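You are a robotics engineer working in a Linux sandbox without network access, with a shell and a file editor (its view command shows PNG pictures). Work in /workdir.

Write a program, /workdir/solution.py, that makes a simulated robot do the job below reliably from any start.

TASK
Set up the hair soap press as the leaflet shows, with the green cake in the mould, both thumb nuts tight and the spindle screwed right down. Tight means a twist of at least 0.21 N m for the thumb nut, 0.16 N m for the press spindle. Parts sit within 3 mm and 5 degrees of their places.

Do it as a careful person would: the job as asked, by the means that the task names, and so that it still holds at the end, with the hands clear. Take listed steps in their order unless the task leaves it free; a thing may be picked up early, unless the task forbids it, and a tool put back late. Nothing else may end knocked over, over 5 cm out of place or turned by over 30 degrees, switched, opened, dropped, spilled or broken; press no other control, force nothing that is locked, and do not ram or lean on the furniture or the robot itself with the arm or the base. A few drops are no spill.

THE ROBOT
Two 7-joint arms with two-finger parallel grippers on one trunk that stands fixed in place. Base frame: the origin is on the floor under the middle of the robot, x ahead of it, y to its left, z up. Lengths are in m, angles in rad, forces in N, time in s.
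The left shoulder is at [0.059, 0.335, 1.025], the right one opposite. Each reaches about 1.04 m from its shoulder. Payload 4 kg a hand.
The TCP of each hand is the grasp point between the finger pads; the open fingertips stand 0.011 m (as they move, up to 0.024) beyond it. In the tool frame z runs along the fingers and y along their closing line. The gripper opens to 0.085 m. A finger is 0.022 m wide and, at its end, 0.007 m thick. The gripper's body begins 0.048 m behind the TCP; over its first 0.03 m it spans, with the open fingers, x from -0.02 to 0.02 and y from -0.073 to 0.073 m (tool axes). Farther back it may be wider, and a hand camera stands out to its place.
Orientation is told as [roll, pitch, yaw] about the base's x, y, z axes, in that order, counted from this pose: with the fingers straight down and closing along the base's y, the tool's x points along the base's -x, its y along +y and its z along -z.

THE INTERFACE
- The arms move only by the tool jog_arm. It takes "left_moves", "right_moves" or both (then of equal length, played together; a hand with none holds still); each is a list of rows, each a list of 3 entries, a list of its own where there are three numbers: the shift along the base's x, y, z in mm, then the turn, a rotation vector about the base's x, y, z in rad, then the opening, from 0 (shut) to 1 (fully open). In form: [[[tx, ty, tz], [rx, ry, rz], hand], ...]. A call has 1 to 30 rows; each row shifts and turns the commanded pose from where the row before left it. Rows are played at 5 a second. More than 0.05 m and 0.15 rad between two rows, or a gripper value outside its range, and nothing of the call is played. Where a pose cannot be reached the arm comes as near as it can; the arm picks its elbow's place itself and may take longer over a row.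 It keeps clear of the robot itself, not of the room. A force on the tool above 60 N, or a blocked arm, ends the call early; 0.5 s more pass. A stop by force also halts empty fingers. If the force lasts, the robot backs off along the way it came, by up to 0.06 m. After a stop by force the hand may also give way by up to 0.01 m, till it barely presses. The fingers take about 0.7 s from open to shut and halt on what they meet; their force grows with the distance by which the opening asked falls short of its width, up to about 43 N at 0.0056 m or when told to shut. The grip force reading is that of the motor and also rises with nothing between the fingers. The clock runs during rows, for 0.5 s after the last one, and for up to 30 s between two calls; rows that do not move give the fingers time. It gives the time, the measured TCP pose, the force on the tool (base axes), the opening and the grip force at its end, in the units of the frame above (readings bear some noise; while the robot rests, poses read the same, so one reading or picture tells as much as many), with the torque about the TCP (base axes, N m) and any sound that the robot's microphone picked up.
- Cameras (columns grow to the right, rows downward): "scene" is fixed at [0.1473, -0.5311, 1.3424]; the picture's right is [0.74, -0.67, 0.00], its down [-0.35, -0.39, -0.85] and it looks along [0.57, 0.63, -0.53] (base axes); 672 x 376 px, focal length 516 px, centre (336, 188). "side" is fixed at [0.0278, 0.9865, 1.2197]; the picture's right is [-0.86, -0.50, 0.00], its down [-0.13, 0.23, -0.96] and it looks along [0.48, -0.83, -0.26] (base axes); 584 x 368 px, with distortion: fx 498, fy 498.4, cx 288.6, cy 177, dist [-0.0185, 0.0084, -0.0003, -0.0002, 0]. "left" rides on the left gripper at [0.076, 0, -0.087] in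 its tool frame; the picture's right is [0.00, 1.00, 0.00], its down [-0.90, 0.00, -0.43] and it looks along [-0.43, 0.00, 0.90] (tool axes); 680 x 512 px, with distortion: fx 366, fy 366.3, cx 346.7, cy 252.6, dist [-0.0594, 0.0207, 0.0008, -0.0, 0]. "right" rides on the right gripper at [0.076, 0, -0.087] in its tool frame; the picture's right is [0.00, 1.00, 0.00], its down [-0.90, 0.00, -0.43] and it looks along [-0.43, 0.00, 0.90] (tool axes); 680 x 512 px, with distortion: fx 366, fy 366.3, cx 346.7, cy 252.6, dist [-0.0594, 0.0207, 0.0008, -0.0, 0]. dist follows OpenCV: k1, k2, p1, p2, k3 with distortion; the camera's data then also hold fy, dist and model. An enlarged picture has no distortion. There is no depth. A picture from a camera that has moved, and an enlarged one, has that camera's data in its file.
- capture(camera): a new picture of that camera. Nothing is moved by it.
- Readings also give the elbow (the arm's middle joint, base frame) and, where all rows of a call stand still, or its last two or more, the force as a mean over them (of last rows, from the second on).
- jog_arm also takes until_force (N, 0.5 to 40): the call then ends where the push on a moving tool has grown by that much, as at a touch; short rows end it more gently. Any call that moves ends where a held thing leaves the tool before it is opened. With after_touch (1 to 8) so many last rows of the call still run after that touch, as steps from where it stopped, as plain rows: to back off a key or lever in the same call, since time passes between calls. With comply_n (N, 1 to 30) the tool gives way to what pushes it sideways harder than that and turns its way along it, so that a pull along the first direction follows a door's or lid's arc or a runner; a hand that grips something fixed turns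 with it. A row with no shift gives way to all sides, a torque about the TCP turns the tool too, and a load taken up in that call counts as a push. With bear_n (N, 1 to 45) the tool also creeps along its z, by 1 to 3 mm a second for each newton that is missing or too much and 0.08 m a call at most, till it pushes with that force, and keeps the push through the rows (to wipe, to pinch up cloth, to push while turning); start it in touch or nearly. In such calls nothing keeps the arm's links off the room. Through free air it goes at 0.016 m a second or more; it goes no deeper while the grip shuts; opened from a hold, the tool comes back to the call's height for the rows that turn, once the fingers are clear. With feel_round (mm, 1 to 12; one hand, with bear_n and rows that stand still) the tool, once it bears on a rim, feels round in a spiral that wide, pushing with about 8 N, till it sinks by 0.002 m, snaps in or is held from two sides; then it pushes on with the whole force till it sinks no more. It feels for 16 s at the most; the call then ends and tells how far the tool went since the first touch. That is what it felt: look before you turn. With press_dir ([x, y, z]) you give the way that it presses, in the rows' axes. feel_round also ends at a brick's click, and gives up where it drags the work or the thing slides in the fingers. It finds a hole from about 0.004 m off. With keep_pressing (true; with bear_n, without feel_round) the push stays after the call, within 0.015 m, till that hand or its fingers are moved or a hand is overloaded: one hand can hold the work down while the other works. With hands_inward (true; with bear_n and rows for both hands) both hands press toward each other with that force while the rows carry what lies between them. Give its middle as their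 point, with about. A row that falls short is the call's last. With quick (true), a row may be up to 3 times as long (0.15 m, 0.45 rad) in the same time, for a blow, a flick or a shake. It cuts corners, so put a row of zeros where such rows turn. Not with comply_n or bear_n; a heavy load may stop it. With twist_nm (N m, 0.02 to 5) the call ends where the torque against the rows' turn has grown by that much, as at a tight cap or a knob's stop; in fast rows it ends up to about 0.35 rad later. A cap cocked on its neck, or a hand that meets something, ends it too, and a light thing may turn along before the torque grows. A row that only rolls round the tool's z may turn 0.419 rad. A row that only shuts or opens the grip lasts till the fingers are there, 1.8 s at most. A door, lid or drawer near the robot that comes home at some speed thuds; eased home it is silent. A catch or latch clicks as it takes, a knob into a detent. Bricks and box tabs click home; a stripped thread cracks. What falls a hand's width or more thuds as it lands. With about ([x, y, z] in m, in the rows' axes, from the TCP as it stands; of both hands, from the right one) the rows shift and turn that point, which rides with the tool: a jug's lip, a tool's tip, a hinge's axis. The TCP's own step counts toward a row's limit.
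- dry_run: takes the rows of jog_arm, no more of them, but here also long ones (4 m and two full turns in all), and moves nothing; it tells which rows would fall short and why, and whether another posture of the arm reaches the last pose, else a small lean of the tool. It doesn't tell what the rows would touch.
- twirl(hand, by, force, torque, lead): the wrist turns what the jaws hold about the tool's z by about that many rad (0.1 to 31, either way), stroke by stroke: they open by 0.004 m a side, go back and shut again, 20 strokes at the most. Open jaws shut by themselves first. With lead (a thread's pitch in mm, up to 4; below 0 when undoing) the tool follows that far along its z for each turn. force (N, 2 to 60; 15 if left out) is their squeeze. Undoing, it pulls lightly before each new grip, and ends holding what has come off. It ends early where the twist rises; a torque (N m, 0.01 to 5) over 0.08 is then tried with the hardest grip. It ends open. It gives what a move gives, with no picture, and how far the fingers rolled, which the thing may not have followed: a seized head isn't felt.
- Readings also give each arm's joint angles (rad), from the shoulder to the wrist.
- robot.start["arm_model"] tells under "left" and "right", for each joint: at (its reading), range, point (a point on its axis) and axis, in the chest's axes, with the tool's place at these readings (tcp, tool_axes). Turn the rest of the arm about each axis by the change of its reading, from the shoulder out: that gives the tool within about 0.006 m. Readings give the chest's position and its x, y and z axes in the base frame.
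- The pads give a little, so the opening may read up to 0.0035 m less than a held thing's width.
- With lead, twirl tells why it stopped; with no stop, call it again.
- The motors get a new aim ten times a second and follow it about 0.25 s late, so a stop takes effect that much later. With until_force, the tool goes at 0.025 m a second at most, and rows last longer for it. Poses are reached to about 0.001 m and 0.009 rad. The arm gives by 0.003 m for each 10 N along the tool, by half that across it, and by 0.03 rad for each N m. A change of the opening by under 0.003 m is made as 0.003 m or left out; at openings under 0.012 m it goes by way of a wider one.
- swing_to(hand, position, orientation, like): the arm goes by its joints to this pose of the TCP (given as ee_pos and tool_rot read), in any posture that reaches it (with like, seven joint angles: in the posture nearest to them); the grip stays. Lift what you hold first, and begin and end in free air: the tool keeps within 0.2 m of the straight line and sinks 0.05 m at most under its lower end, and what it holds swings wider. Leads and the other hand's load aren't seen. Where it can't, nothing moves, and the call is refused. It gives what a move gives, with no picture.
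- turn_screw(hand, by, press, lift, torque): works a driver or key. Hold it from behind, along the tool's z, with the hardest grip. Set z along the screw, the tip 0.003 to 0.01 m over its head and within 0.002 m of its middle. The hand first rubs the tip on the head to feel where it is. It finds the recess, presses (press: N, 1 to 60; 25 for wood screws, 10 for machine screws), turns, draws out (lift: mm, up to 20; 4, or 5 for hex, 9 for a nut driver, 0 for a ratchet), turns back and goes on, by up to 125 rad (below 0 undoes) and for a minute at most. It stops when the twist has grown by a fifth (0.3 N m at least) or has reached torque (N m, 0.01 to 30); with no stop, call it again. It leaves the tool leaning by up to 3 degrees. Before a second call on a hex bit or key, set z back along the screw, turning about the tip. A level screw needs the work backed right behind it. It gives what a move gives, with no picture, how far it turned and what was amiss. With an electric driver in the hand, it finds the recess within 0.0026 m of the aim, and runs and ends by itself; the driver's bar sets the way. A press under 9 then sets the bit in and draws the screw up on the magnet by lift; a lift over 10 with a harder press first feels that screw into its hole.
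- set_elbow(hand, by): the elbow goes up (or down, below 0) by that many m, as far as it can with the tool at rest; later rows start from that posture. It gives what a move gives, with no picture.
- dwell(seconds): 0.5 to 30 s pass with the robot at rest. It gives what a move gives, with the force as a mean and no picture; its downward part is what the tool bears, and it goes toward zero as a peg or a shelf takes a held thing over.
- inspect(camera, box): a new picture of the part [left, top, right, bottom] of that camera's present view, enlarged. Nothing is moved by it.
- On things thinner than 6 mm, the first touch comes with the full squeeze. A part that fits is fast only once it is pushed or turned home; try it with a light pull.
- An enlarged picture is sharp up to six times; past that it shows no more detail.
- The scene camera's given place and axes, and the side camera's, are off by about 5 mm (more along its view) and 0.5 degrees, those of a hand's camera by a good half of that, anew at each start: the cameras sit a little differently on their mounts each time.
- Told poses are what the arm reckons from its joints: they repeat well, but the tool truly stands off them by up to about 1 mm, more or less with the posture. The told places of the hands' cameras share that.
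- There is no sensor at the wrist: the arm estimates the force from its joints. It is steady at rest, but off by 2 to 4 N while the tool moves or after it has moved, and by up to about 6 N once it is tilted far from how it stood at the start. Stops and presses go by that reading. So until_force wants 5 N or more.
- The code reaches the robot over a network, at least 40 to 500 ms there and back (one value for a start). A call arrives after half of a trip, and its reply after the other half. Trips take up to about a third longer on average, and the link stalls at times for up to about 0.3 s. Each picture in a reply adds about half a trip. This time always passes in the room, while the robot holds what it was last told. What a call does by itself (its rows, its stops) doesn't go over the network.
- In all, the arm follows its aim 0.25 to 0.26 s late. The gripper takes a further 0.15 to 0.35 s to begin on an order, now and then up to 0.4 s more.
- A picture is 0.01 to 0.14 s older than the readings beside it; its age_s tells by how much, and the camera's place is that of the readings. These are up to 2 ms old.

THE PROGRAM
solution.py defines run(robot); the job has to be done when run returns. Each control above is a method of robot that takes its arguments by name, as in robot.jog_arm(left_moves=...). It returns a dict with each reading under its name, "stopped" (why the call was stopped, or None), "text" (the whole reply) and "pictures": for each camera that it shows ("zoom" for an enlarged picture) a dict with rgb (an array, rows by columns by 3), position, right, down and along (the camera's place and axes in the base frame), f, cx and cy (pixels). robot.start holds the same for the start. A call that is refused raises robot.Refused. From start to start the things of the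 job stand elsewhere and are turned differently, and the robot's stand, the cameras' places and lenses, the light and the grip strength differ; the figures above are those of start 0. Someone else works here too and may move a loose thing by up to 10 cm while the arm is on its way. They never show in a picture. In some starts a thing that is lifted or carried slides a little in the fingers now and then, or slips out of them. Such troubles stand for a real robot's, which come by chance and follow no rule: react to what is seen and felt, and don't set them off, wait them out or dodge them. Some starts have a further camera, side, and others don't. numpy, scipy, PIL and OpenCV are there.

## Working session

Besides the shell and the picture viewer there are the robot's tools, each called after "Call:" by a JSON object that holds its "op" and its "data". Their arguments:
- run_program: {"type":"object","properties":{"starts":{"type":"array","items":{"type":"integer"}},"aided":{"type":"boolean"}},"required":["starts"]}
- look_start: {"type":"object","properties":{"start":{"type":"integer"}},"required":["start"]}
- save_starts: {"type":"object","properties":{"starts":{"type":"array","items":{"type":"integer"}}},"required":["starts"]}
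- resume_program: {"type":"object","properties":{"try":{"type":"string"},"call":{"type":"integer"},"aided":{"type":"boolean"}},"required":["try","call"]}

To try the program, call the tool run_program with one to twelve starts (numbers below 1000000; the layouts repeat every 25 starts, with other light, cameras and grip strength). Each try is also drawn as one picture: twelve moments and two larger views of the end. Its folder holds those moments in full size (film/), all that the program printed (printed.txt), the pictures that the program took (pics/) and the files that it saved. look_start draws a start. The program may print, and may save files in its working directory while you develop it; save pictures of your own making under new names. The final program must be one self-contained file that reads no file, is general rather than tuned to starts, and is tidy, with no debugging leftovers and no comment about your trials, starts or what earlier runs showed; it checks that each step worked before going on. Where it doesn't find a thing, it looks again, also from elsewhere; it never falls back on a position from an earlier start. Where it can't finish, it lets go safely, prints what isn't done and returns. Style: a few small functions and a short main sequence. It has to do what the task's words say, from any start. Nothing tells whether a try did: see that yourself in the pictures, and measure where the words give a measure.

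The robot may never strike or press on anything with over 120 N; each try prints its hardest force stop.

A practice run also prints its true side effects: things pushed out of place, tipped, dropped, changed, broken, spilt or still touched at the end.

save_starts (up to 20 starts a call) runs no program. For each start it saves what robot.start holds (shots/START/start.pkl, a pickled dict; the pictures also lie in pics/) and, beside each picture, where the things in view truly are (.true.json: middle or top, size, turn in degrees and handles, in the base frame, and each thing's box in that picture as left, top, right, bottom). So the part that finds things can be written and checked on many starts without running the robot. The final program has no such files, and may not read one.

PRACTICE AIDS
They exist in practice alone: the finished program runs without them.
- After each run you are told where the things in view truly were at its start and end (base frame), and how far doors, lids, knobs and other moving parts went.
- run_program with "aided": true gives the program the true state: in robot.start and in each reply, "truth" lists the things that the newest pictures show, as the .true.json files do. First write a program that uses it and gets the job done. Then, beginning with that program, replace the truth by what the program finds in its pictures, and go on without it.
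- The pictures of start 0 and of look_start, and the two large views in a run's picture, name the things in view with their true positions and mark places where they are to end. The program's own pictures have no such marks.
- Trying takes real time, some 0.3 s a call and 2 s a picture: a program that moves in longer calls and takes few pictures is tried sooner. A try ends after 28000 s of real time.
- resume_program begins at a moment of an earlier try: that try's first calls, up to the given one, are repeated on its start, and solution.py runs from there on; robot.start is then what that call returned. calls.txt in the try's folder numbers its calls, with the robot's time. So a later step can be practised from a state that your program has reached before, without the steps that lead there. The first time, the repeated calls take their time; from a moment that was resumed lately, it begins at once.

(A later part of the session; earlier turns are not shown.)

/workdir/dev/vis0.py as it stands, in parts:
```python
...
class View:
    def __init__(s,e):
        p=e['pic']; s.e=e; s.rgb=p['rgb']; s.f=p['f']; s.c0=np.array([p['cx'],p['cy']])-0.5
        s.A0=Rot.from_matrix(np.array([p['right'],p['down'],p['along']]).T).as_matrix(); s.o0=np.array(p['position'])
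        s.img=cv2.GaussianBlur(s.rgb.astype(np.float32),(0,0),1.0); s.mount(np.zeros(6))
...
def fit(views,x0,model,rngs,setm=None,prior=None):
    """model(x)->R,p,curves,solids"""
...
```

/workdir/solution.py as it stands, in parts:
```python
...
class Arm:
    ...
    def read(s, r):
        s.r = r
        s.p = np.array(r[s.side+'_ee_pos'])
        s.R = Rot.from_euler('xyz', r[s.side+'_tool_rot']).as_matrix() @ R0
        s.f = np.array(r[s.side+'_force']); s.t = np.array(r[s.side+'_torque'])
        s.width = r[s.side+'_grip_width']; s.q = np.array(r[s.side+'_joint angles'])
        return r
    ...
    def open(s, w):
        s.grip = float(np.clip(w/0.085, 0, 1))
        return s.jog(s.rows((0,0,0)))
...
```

View /workdir/pics/a.png

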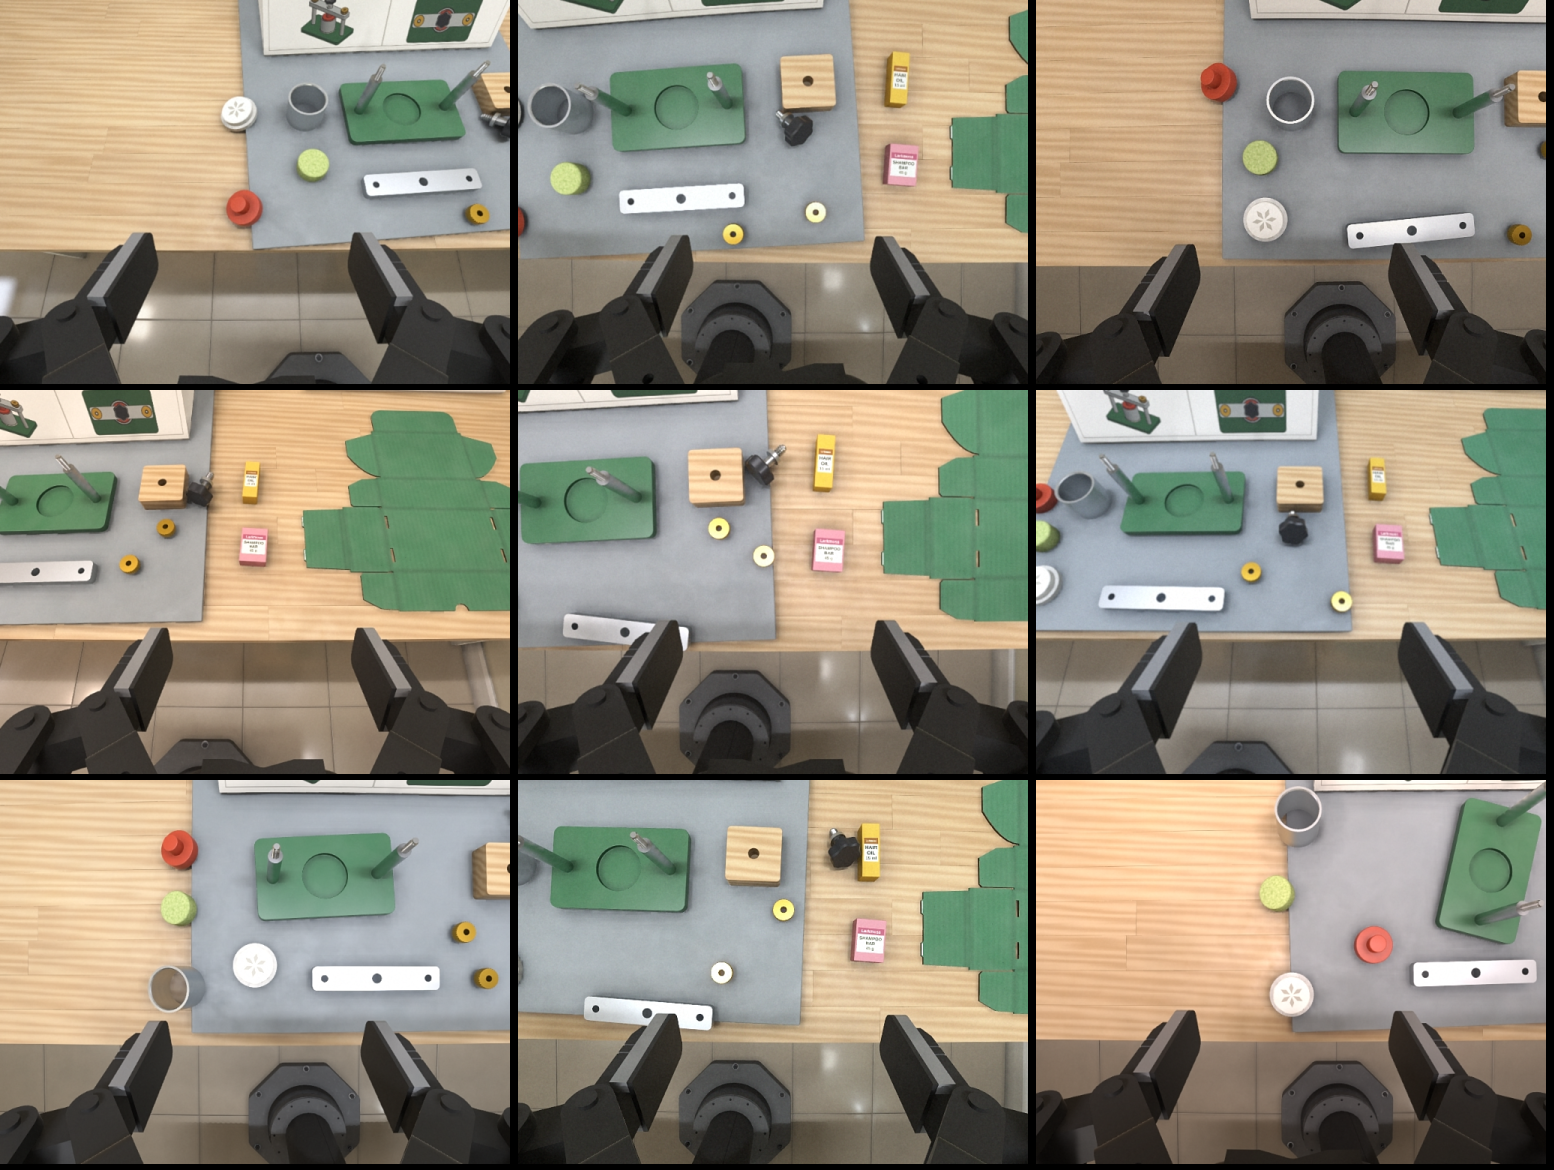

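View /workdir/pics/b.png

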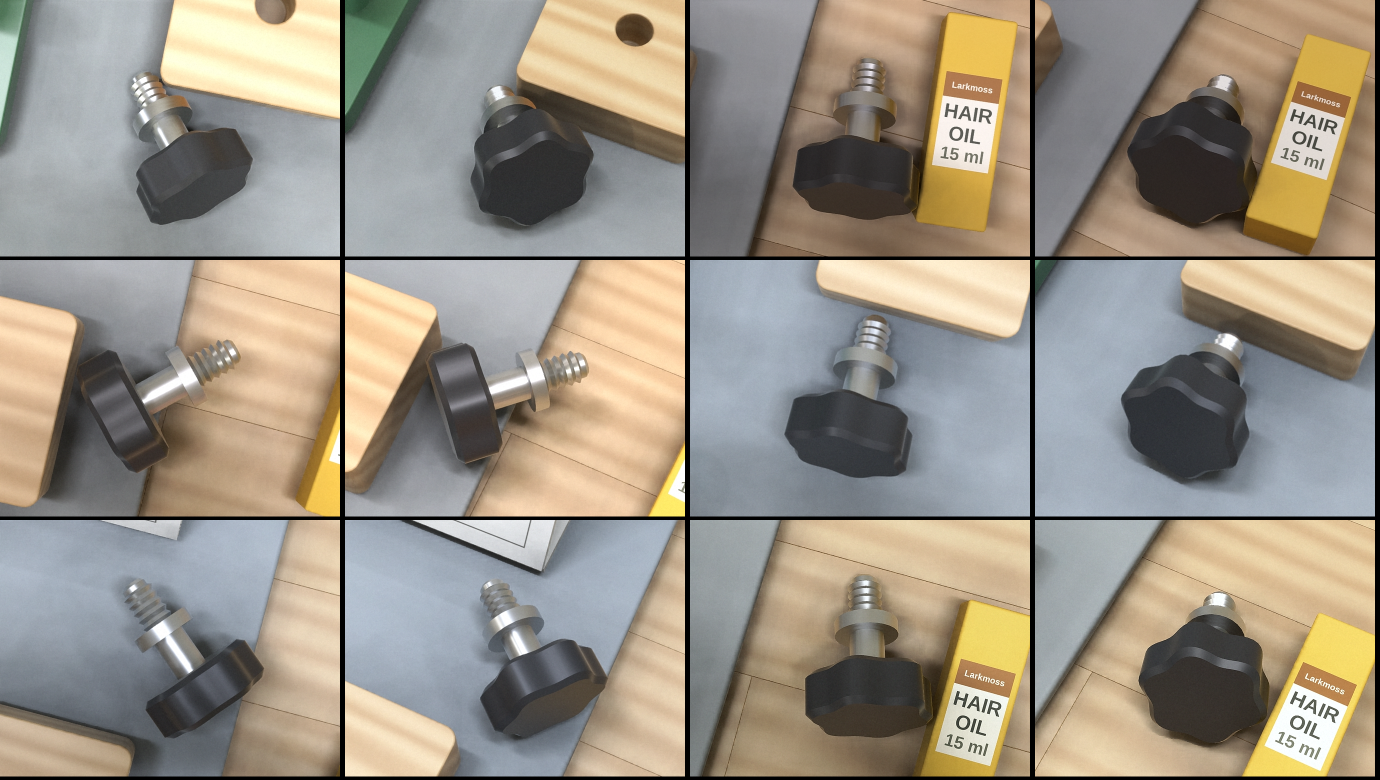

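```bash
cd /workdir
python3 - <<'EOF'
import pickle
seen={}
for s in (1,4,9,12):
    for t in pickle.load(open(f'runs/008_start{s}/data.pkl','rb'))['truth']:
        if t['name'] in('leaflet','parts stand','work board','hair oil carton','shampoo bar'): seen[t['name']]=t
for t in seen.values(): print(t)
EOF
mkdir -p src; cat > src/a_head.py <<'EOF'
"""Sets up the hair soap press: die, ring, cake, piston, bridge, two thumb nuts and the spindle.

Every part is found and measured by fitting a model of its edges to the hand cameras' pictures.
Lengths are in m and angles in rad. A part's own frame has its origin in the middle of its underside.
"""
from itertools import product

import cv2
import numpy as np
from numpy.linalg import norm
from scipy.spatial.transform import Rotation

MM, DEG = 0.001, np.pi / 180
UP = np.array([0.0, 0.0, 1.0])


class Trouble(Exception):
    """A step did not work."""


# ---------------------------------------------------------------- poses

class Pose:
    """A rigid motion; `a @ b` chains two of them, or moves the points b."""

    def __init__(self, p=(0, 0, 0), R=np.eye(3)):
        self.p, self.R = np.array(p, float), np.array(R, float)

    def __matmul__(self, other):
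        if isinstance(other, Pose):
            return Pose(self @ other.p, self.R @ other.R)
        return np.asarray(other) @ self.R.T + self.p

    def __add__(self, shift):
        return Pose(self.p + shift, self.R)

    @property
    def inv(self):
        return Pose(-self.p @ self.R, self.R.T)

    @property
    def axis(self):
        return self.R[:, 2]

    @property
    def yaw(self):
        return np.arctan2(self.R[1, 0], self.R[0, 0])

    @property
    def tilt(self):
        return np.arccos(np.clip(self.R[2, 2], -1, 1))


def turn(x=0.0, y=0.0, z=0.0):
    return Rotation.from_rotvec([x, y, z]).as_matrix()


def rotation_between(a, b):
    return Rotation.from_matrix(b @ a.T).as_rotvec()


def level(angle):
    return np.array([np.cos(angle), np.sin(angle), 0.0])


def wrap(angle):
    return (angle + np.pi) % (2 * np.pi) - np.pi


def hand_axes(heading, lean):
    """Tool axes with the camera on the side of `heading` and the fingers leaning that way."""
    return turn(z=heading) @ turn(y=-lean) @ np.diag([1.0, -1.0, -1.0])


def grid(*axes):
    return np.stack(np.meshgrid(*axes, indexing="ij"), -1).reshape(-1, len(axes))


EOF
cat > src/b_shapes.py <<'EOF'
# ---------------------------------------------------------------- the things (sizes in mm)

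def circle(r, z, x=0.0, lobes=0.0):
    a = np.linspace(0, 2 * np.pi, int(np.clip(3 * r, 16, 60)) + 1)
    r = r + lobes * np.cos(6 * a)
    return np.c_[x + r * np.cos(a), r * np.sin(a), z + 0 * a]


def line(a, b, step=5.0):
    return np.linspace(a, b, int(norm(np.subtract(b, a)) / step) + 2)


def rectangle(length, width, z, corner):
    x, y = length / 2, width / 2
    return [edge for s in (1, -1) for edge in (line([corner - x, s * y, z], [x - corner, s * y, z]),
                                               line([s * x, corner - y, z], [s * x, y - corner, z]))]


class Shape:
    """A thing's sharp edges, its upright cylinders (x, radius, foot, top) and a block (length, width, top).

    For the first search it has a round mark (radius, height), a test of its colour and its likely turns.
    """

    def __init__(self, name, edges, barrels=(), block=None, mark=None, tint=None, turns=(np.eye(3),)):
        self.name, self.tint, self.turns = name, tint, turns
        self.points = np.vstack([(e[1:] + e[:-1]) / 2 for e in edges]) * MM
        self.tangents = np.vstack([np.diff(e, axis=0) for e in edges])
        self.tangents /= norm(self.tangents, axis=1, keepdims=True)
        self.barrels = np.reshape(barrels, (-1, 4)) * MM
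        self.block = block and np.array(block) * MM
        self.mark = mark and np.array(mark) * MM
        self.height = self.points[:, 2].max()
        self.middle = UP * self.height / 2
        self.radius = norm(self.points - self.middle, axis=1).max()

    def hides(self, points, eye):
        """Which points (own frame) the cylinders hide from the eye."""
        ray, hidden, skin = eye - points, np.zeros(len(points), bool), 0.4 * MM
        for x, r, foot, top in self.barrels:
            ends = (np.array([[foot + skin], [top - skin]]) - points[:, 2]) / (ray[:, 2] + 1e-12)
            enter, leave = np.maximum(ends.min(0), 0), ends.max(0)
            offset = points[:, :2] - [x, 0]
            nearest = np.clip(-(offset * ray[:, :2]).sum(1) / (ray[:, :2] ** 2 + 1e-12).sum(1), enter, leave)
            hidden |= (leave > enter) & (norm(offset + nearest[:, None] * ray[:, :2], axis=1) < r - skin)
        return hidden

    def outline(self, eye):
        """The points and tangents of the edges and flanks that show from the eye (own frame)."""
        points, tangents = [self.points], [self.tangents]
        for x, r, foot, top in self.barrels:
            distance = np.hypot(eye[0] - x, eye[1])
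            if distance > max(r, 0.2 * abs(eye[2])):
                z = np.arange(foot + 2 * MM, top - 1.5 * MM, 2.5 * MM)
                for side in (1, -1):
                    flank = r * level(np.arctan2(eye[1], eye[0] - x) + side * np.arccos(r / distance))
                    points.append(flank + [x, 0, 0] + z[:, None] * UP)
                    tangents.append(np.tile(UP, (len(z), 1)))
        points, tangents = np.vstack(points), np.vstack(tangents)
        shown = ~self.hides(points, eye)
        return points[shown], tangents[shown]


def yaws(count, span=np.pi):
    return [turn(z=a) for a in np.arange(count) * span / count]


def tipped(tilt, count):
    return [R @ turn(y=tilt) for R in yaws(count, 2 * np.pi)]


def red(r, g, b, usual):
    return (r > 1.6 * g) & (r > 1.7 * b)


def lime(r, g, b, usual):
    return (g > 0.95 * r) & (g > 1.3 * b) & (r > 1.15 * b)


def green(r, g, b, usual):
    return (g > 1.08 * r) & (g > 1.04 * b)


def white(r, g, b, usual):
    return (np.minimum(r, b) > 0.72 * np.maximum(r, b)) & (g > np.minimum(1.1 * usual, 225))


def black(r, g, b, usual):
    return np.maximum(r, b) < 0.62 * usual


POST = 70
ASKEW = [np.eye(3)] + tipped(15 * DEG, 8) + tipped(27 * DEG, 8)
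BASE = Shape("press base",
             rectangle(182.9, 109.2, 13.8, 12) + [circle(30.9, 12.6)]
             + [circle(r, z, x) for x in (POST, -POST) for r, z in ((8, 84.6), (3, 107.6))],
             [(x, *post) for x in (POST, -POST) for post in ((8, 14, 84.6), (3.9, 84.6, 107))],
             block=(184, 110, 14), mark=(30.5, 13), tint=green, turns=yaws(45))
DIE = Shape("flower die", [circle(29.5, 0.3), circle(29.5, 8), circle(24.5, 17), circle(23.3, 18)],
            [(0, 29.5, 0, 8), (0, 24.5, 8, 17)], mark=(29.5, 8), tint=white, turns=ASKEW)
RING = Shape("mould ring", [circle(29, 0), circle(29, 44), circle(26.1, 44)],
             [(0, 29, 0, 43.5)], mark=(28, 44), turns=ASKEW)
CAKE = Shape("soap cake", [circle(22.3, 1.5), circle(22.2, 20.5)],
             [(0, 22.4, 1, 20.5)], mark=(22.5, 20), tint=lime, turns=ASKEW)
PISTON = Shape("press piston", [circle(24.4, 0.5), circle(24.3, 15.7), circle(10.7, 31.7)],
               [(0, 24.5, 0, 15.7), (0, 11, 16, 31.5)], mark=(24.5, 15), tint=red, turns=ASKEW)
BRIDGE = Shape("press bridge",
               rectangle(172, 32, 14, 7) + [circle(6.6, 14), circle(4.9, 14, POST), circle(4.9, 14, -POST)],
               block=(172, 32, 14), mark=(6.6, 14), turns=yaws(45))
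NUT = Shape("thumb nut", [circle(13.5, 14), circle(4.3, 14), circle(13.8, 1)],
            [(0, 13.7, 1, 13.5)], mark=(14, 13), turns=ASKEW[:9])
SPINDLE = Shape("press spindle",
                [circle(19.3, z, lobes=1.7) for z in (37.7, 52.3)] + [circle(17.6, 54, lobes=1.7)]
                + [circle(11, 16), circle(11, 21), circle(4.2, 0)],
                [(0, 5, 0, 16), (0, 11, 16, 21), (0, 6, 21, 36), (0, 18, 36.5, 53.5)], mark=(19, 25), tint=black,
                turns=[R @ spin for R in [np.eye(3)] + tipped(65 * DEG, 24) + tipped(90 * DEG, 24)
                       for spin in yaws(3, 60 * DEG)])
PADS = Shape("finger pads", [line(np.multiply(a, (1, s, 1)), np.multiply(b, (1, s, 1)), 1.2) for s in (1, -1) for a, b in (
    ((10.6, 44.62, -23), (10.6, 44.62, 5)), ((10.6, 49.68, -23), (10.6, 49.68, 5)),
    ((10.6, 45.3, -25.4), (10.6, 49, -25.4)), ((10.6, 45.3, 9.01), (10.6, 49, 9.01)),
    ((-5, 42.55, 11.36), (5, 42.55, 11.36)), ((-10.6, 42.55, -12), (-10.6, 42.55, 5)))])


EOF
cat > src/c_vision.py <<'EOF'
# ---------------------------------------------------------------- seeing

def fingertip(opening):
    """How far the fingertips stand beyond the TCP."""
    return np.sqrt(0.0571 ** 2 - (opening / 2 - 0.0055) ** 2) - 0.0325


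class View:
    """An enlarged picture from a hand camera, with the camera's corrected pose."""

    def __init__(self, picture, mount):
        axes = Rotation.from_matrix(np.column_stack([picture[k] for k in ("right", "down", "along")]))
        self.camera = Pose(picture["position"], axes.as_matrix()) @ mount
        self.f, self.centre = picture["f"], np.array([picture["cx"], picture["cy"]]) - 0.5
        self.rgb = cv2.GaussianBlur(picture["rgb"].astype(np.float32), (0, 0), 1.0)
        self.free = np.pad(np.ones(np.subtract(self.rgb.shape[:2], 6), np.uint8), 3)
        self.fields = {}

    def project(self, points):
        local = self.camera.inv @ points
        depth = np.maximum(local[..., 2], 0.005)
        return self.centre + self.f * local[..., :2] / depth[..., None], depth

    def block_out(self, corners):
        """Marks what a convex body hides."""
        pixels = np.clip(self.project(corners)[0], -2e4, 2e4).astype(np.int32)
        cv2.fillConvexPoly(self.free, cv2.convexHull(pixels), 0)

    def block_out_hand(self, tool, opening):
        inner, tip = opening / 2 - 0.5 * MM, fingertip(opening) + 0.5 * MM
        for s in (1, -1):
            self.block_out(tool @ grid((-0.012, 0.012), (s * inner, s * (inner + 0.012)), (tip - 0.04, tip)))
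            self.block_out(tool @ grid((-0.02, 0.02), (s * inner, s * 0.075), (-0.07, tip - 0.036)))
        self.block_out(tool @ grid((-0.02, 0.02), (-0.07, 0.07), (-0.08, -0.046)))

    @staticmethod
    def sample(image, pixels):
        flat = pixels.reshape(-1, pixels.shape[-2], 2).astype(np.float32)
        return cv2.remap(image, flat, None, cv2.INTER_LINEAR).reshape(pixels.shape[:-1] + image.shape[2:])

    def field(self, blur):
        """The direction of the picture's edges as a double angle, weak where there are none."""
        blur = round(np.clip(blur, 0.8, 14) ** 0.5 * 3) ** 2 / 9
        if blur not in self.fields:
            gx, gy = (cv2.Sobel(self.rgb, -1, *d) / 8 for d in ((1, 0), (0, 1)))
            tensor = np.stack([(gx * gx - gy * gy).sum(2), (2 * gx * gy).sum(2), (gx * gx + gy * gy).sum(2)], -1)
            tensor = cv2.GaussianBlur(tensor / np.sqrt(tensor[..., 2:] + 4), (0, 0), blur)
            self.fields[blur] = tensor[..., :2] / (tensor[..., 2:] + 4 / blur ** 0.5) * self.free[..., None]
        return self.fields[blur]

    def outline(self, shape, pose):
        """The shape's visible edge points, their pixels and depths, and the edges' normals in the picture."""
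        points, tangents = shape.outline(pose.inv @ self.camera.p)
        pixels, depth = self.project(pose @ points)
        along = self.project(pose @ (points + 1e-4 * tangents))[0] - pixels
        return pose @ points, pixels, depth, along[:, ::-1] * (-1, 1) / (norm(along, axis=1, keepdims=True) + 1e-12)

    def agreement(self, shape, pose, shifts, slack):
        """For each shift of the pose: the summed agreement with the picture's edges, and the points seen."""
        points, _, depth, normal = self.outline(shape, pose)
        pixels = self.project(points + shifts[:, None])[0]
        double = np.c_[normal[:, 0] ** 2 - normal[:, 1] ** 2, 2 * normal[:, 0] * normal[:, 1]].astype(np.float32)
        found = self.sample(self.field(slack * self.f / depth.mean()), pixels)
        return np.array([np.einsum("spk,pk->s", found, double), self.sample(self.free, pixels).sum(1)])

    def edge_planes(self, shape, pose, reach):
        """Each outline point with the normal of the plane through the camera and the nearest real edge."""
        points, pixels, depth, normal = self.outline(shape, pose)
        span = np.clip(reach * self.f / depth.mean(), 2.5, 40)
        steps = np.arange(-span - 1, span + 1.1, 0.5)
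        across = pixels[:, None] + steps[:, None] * normal[:, None]
        profile = sum(self.sample(self.rgb, across + a * normal[:, None, ::-1] * (-1, 1)) for a in (-2, 0, 2)) / 3
        slope = norm(profile[:, 2:] - profile[:, :-2], axis=2) * self.sample(self.free, across)[:, 1:-1]
        before, at, after, steps = slope[:, :-2], slope[:, 1:-1], slope[:, 2:], steps[2:-2]
        merit = ((at > before) & (at >= after) & (at > 2.5)) * np.sqrt(at) * np.exp(-(steps / span) ** 2)
        best = np.arange(len(points)), merit.argmax(1)
        offset = steps[best[1]] + 0.25 * (before - after)[best] / np.minimum((before - 2 * at + after)[best], -1e-6)
        planes = np.c_[normal, -((normal * (pixels - self.centre)).sum(1) + offset) / self.f] @ self.camera.R.T
        good = (merit[best] > 0) & (self.sample(self.free, pixels) > 0)
        return points[good], planes[good]


def agreement(views, shape, pose, shifts=np.zeros((1, 3)), slack=0.0):
    """From 0 to 1: how well the shape's edges lie on those in the pictures, for each shift of the pose."""
    total, seen = sum(view.agreement(shape, pose, shifts, slack) for view in views)
    return total / np.maximum(seen, 0.35 * len(shape.points))


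def refine(views, shape, pose, reach=3 * MM, flat=False):
    """Draws the shape's edges onto those in the pictures; a flat one keeps its tilt."""
    damping = np.diag([0.02] * 3 + [1e3 if flat else 1e-5] * 2 + [1e-5])
    for reach in np.geomspace(reach, 0.4 * MM, 9):
        found = [(*view.edge_planes(shape, pose, reach), view.camera.p) for view in views]
        points, planes = (np.vstack([f[k] for f in found]) for k in (0, 1))
        errors = np.concatenate([((p - eye) * n).sum(1) for p, n, eye in found])
        middle = pose @ shape.middle
        jacobian, step = np.c_[planes, np.cross(points - middle, planes)], np.zeros(6)
        for _ in range(4):
            weighted = jacobian.T / (1 + ((errors + jacobian @ step) / (0.3 * reach)) ** 2)
            step = -np.linalg.solve(weighted @ jacobian + damping, weighted @ errors)
        pose = Pose(middle + step[:3], turn(*step[3:]) @ pose.R) + -turn(*step[3:]) @ pose.R @ shape.middle
    return pose


def locate(views, shape, middle, turns, spread, tries=6, flat=False):
    """The best fit (agreement, pose) of the shape with its middle within `spread` (x, y, z) of a point."""
    step = max(spread) / 4
    shifts = grid(*(np.arange(-round(s / step), round(s / step) + 1) * step for s in spread))
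    guesses = []
    for R in turns:
        pose = Pose(middle - R @ shape.middle, R)
        scores = agreement(views, shape, pose, shifts, 0.45 * step)
        guesses.append((scores.max(), pose + shifts[scores.argmax()]))
    guesses.sort(key=lambda guess: -guess[0])
    fits = [refine(views, shape, pose, max(step, 1.5 * MM), flat) for _, pose in guesses[:tries]]
    return max(((agreement(views, shape, pose)[0], pose) for pose in fits), key=lambda fit: fit[0])


def tinted(views, shape, places):
    """The share of the views in which each place has the shape's colour."""
    hits = seen = 0
    for view in views:
        pixels = view.project(places)[0][:, None]
        r, g, b = view.sample(view.rgb, pixels)[:, 0].T
        free = view.sample(view.free, pixels)[:, 0]
        hits, seen = hits + free * shape.tint(r, g, b, np.median(view.rgb[view.free > 0, 1])), seen + free
    return hits / np.maximum(seen, 1)


def likely_places(views, shape, floor, count):
    """Where on the bench the shape's round mark and its colour show best."""
    radius, height = shape.mark
    step = 2.5 * MM
    xs, ys = np.arange(0.44, 0.92, step), np.arange(-0.52, 0.56, step)
    places = grid(xs, ys, [floor + height])
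    mark = Shape("mark", [circle(radius / MM, 0)])
    score = np.concatenate([agreement(views, mark, Pose(chunk[0]), chunk - chunk[0], 1.5 * MM)
                            for chunk in np.array_split(places, 24)]).reshape(len(xs), -1)
    if shape.tint:
        colour = np.concatenate([tinted(views, shape, chunk) for chunk in np.array_split(places, 3)])
        score = score + cv2.GaussianBlur(colour.reshape(score.shape), (0, 0), 0.5 * radius / step)
    found = []
    for _ in range(count):
        i, j = np.unravel_index(score.argmax(), score.shape)
        found.append(np.array([xs[i], ys[j], floor + height]))
        score[np.hypot(xs[:, None] - xs[i], ys - ys[j]) < 0.022] = -1
    return found


EOF
cat > dev/off.py <<'EOF'
import pickle,time,glob
exec(''.join(open(f).read() for f in sorted(glob.glob('/workdir/src/[abc]_*.py'))))
np.set_printoptions(precision=4, suppress=True, linewidth=170)
from vis0 import save
def load(run):
    d=pickle.load(open(f'/workdir/runs/{run}/data.pkl','rb'))
    for e in d['data']:
        p=e['pic']; p['rgb']=cv2.imdecode(p['rgb'],1)
        if 'dist' in p:
            K=np.array([[p['f'],0,p['cx']-.5],[0,p['fy'],p['cy']-.5],[0,0,1]]); K2=K.copy(); K2[1,1]=p['f']
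            p['rgb']=cv2.undistort(p['rgb'],K,np.array(p['dist']),None,K2)
    d['mount']={}; d['cal']={}
    for side in ('left','right'):
        E=[e for e in d['data'] if e['tag']=='finger' and e['side']==side]
        if not E: d['mount'][side]=Pose(); continue
        V=[View(e['pic'],Pose()) for e in E]; tool=Pose(E[0]['p'],E[0]['R']); cam=V[0].camera
        sc,seen=max((locate(V,PADS,tool@PADS.middle+cam.axis*dz,[tool.R],(6*MM,)*3) for dz in (-.007,0,.007)),key=lambda f:f[0])
        d['mount'][side]=cam.inv@tool@seen.inv@cam; d['cal'][side]=sc
    return d
def view(d,e):
    v=View(e['pic'],d['mount'][e['side']]); v.block_out_hand(Pose(e['p'],e['R']),e['w']); return v
def draw(v,shape,pose,im=None):
    if im is None: im=np.clip(v.rgb*(0.6+0.4*v.free[...,None]),0,255).astype(np.uint8)
    for a in v.outline(shape,pose)[1]: cv2.circle(im,tuple(int(k) for k in np.clip(np.round(a*16),-1e6,1e6)),18,(255,0,255),-1,cv2.LINE_AA,4)
    return im
RUNS=[f'008_start{s}' for s in (1,3,4,5,6,9,11,12)]+['007_start8','006_start0']
SH=[BASE,DIE,RING,CAKE,PISTON,BRIDGE,NUT,SPINDLE]
EOF
cat > dev/t1.py <<'EOF'
from off import *
for run in RUNS:
    t0=time.time(); d=load(run); t1=time.time()
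    V=[view(d,e) for e in d['data'] if e['tag'].startswith('survey')]
    s=run+' '+' '.join('%.2f %s'%(d['cal'].get(k,0),np.round(np.r_[m.p,Rotation.from_matrix(m.R).as_rotvec()]*1000,1)) for k,m in d['mount'].items())+'\n    '
    for sh in SH:
        P=np.array(likely_places(V,sh,0.754,8))
        for t in d['truth']:
            if t['name']==sh.name:
                e=norm(P[:,:2]-t['centre'][:2],axis=1); s+=' %s:%d(%.0f)'%(sh.name.split()[1],e.argmin(),e.min()*1000)
    print(s,'%.1f %.1f'%(t1-t0,time.time()-t1))
EOF
cd dev; python3 t1.py
```

```text
{'name': 'shampoo bar', 'centre': [0.638, -0.39, 0.755], 'size': [0.04, 0.056, 0.02], 'yaw': -94.0, 'tilt': 0, 'foot_top_z': [0.745, 0.765]}
{'name': 'parts stand', 'centre': [0.746, -0.249, 0.766], 'size': [0.07, 0.07, 0.025], 'yaw': -88.0, 'tilt': 0, 'foot_top_z': [0.754, 0.779]}
{'name': 'hair oil carton', 'centre': [0.758, -0.385, 0.756], 'size': [0.024, 0.072, 0.022], 'yaw': -94.0, 'tilt': 0, 'foot_top_z': [0.745, 0.767]}
{'name': 'work board', 'centre': [0.785, -0.068, 0.749], 'size': [0.5, 0.53, 0.009], 'yaw': -88.0, 'tilt': 0, 'foot_top_z': [0.745, 0.754]}
{'name': 'leaflet', 'centre': [0.949, -0.063, 0.887], 'size': [0.42, 0.193, 0.265], 'yaw': -88.0, 'tilt': 0, 'foot_top_z': [0.754, 1.019]}
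008_start1 0.85 [ 3.3  0.7  2.  -1.6  3.   2.3] 0.88 [-1.9 -1.5 -7.1  0.7 -1.6 -5. ]
     base:0(2) die:0(5) ring:0(2) cake:0(2) piston:0(5) bridge:0(1) nut:1(1) nut:0(2) spindle:0(11) 0.7 4.9
008_start3 0.84 [ 1.5 -3.8  0.5  2.7  1.2  5.9] 0.86 [ 0.1  0.1  4.5 -1.7  1.3  2.2]
     base:0(2) die:0(1) ring:0(0) cake:0(1) piston:0(6) bridge:0(2) nut:1(1) nut:0(1) spindle:1(20) 0.7 5.2
008_start4 0.82 [ 1.1 -1.6  1.   5.8 -0.8 -0.6] 0.88 [ 0.5 -3.2 -6.1 -2.3 -1.   0.4]
     base:0(2) die:0(1) ring:0(0) cake:0(8) piston:0(7) bridge:0(2) nut:0(2) nut:1(2) spindle:4(22) 0.6 5.0
008_start5 0.86 [ 1.3 -1.1 -2.3  0.8  0.9 -2.9] 0.88 [ 0.3 -0.   0.8  0.1  3.   0.2]
     base:0(1) die:0(1) ring:0(2) cake:0(1) piston:0(6) bridge:0(1) nut:0(1) nut:1(2) spindle:2(21) 0.6 4.9
008_start6 0.85 [ 0.6 -2.2  1.3 -0.4  3.  -4.2] 0.84 [-2.9  0.5  5.7  0.1  3.3 -0.6]
     base:0(1) die:0(2) ring:0(2) cake:0(1) piston:0(2) bridge:0(1) nut:1(1) nut:0(2) spindle:0(18) 0.6 4.9
008_start9 0.88 [-1.8 -2.   0.8  5.3 -6.1  0. ] 0.88 [-0.6  2.6 -0.5  2.6 -3.8 -1.3]
     base:0(1) die:0(1) ring:1(1) cake:0(8) piston:0(8) bridge:0(1) nut:1(1) nut:0(1) spindle:0(96) 0.6 4.8
008_start11 0.85 [-0.4  0.2  3.2 -3.5  3.5 -1.1] 0.89 [-2.4  0.9  7.1 -3.1  2.1 -8.3]
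     base:0(2) die:0(2) ring:0(3) cake:0(1) piston:0(2) bridge:0(1) nut:0(3) nut:1(3) spindle:1(20) 0.6 5.2
008_start12 0.89 [ 1.1  1.3  0.7 -0.3  1.1 -4.3] 0.87 [ 2.9 -0.4 -2.9 -0.6 -1.1 -1.2]
     base:0(2) die:0(2) ring:0(2) cake:0(1) piston:0(1) bridge:0(1) nut:1(1) nut:0(1) spindle:0(18) 0.6 4.8
007_start8 0.86 [-1.4 -4.5 -0.9  3.8  0.5 -4.8] 0.89 [-3.   1.5 -3.9 -1.3 -3.5  2.2]
     base:0(0) die:0(0) ring:0(2) cake:0(1) piston:0(0) bridge:0(1) nut:0(3) nut:1(1) spindle:0(17) 0.6 5.1
006_start0 0.00 [0. 0. 0. 0. 0. 0.] 0.00 [0. 0. 0. 0. 0. 0.]
     base:0(3) die:0(1) ring:0(2) cake:0(4) piston:0(3) bridge:1(4) nut:1(4) nut:0(4) spindle:0(191) 0.2 5.1
```

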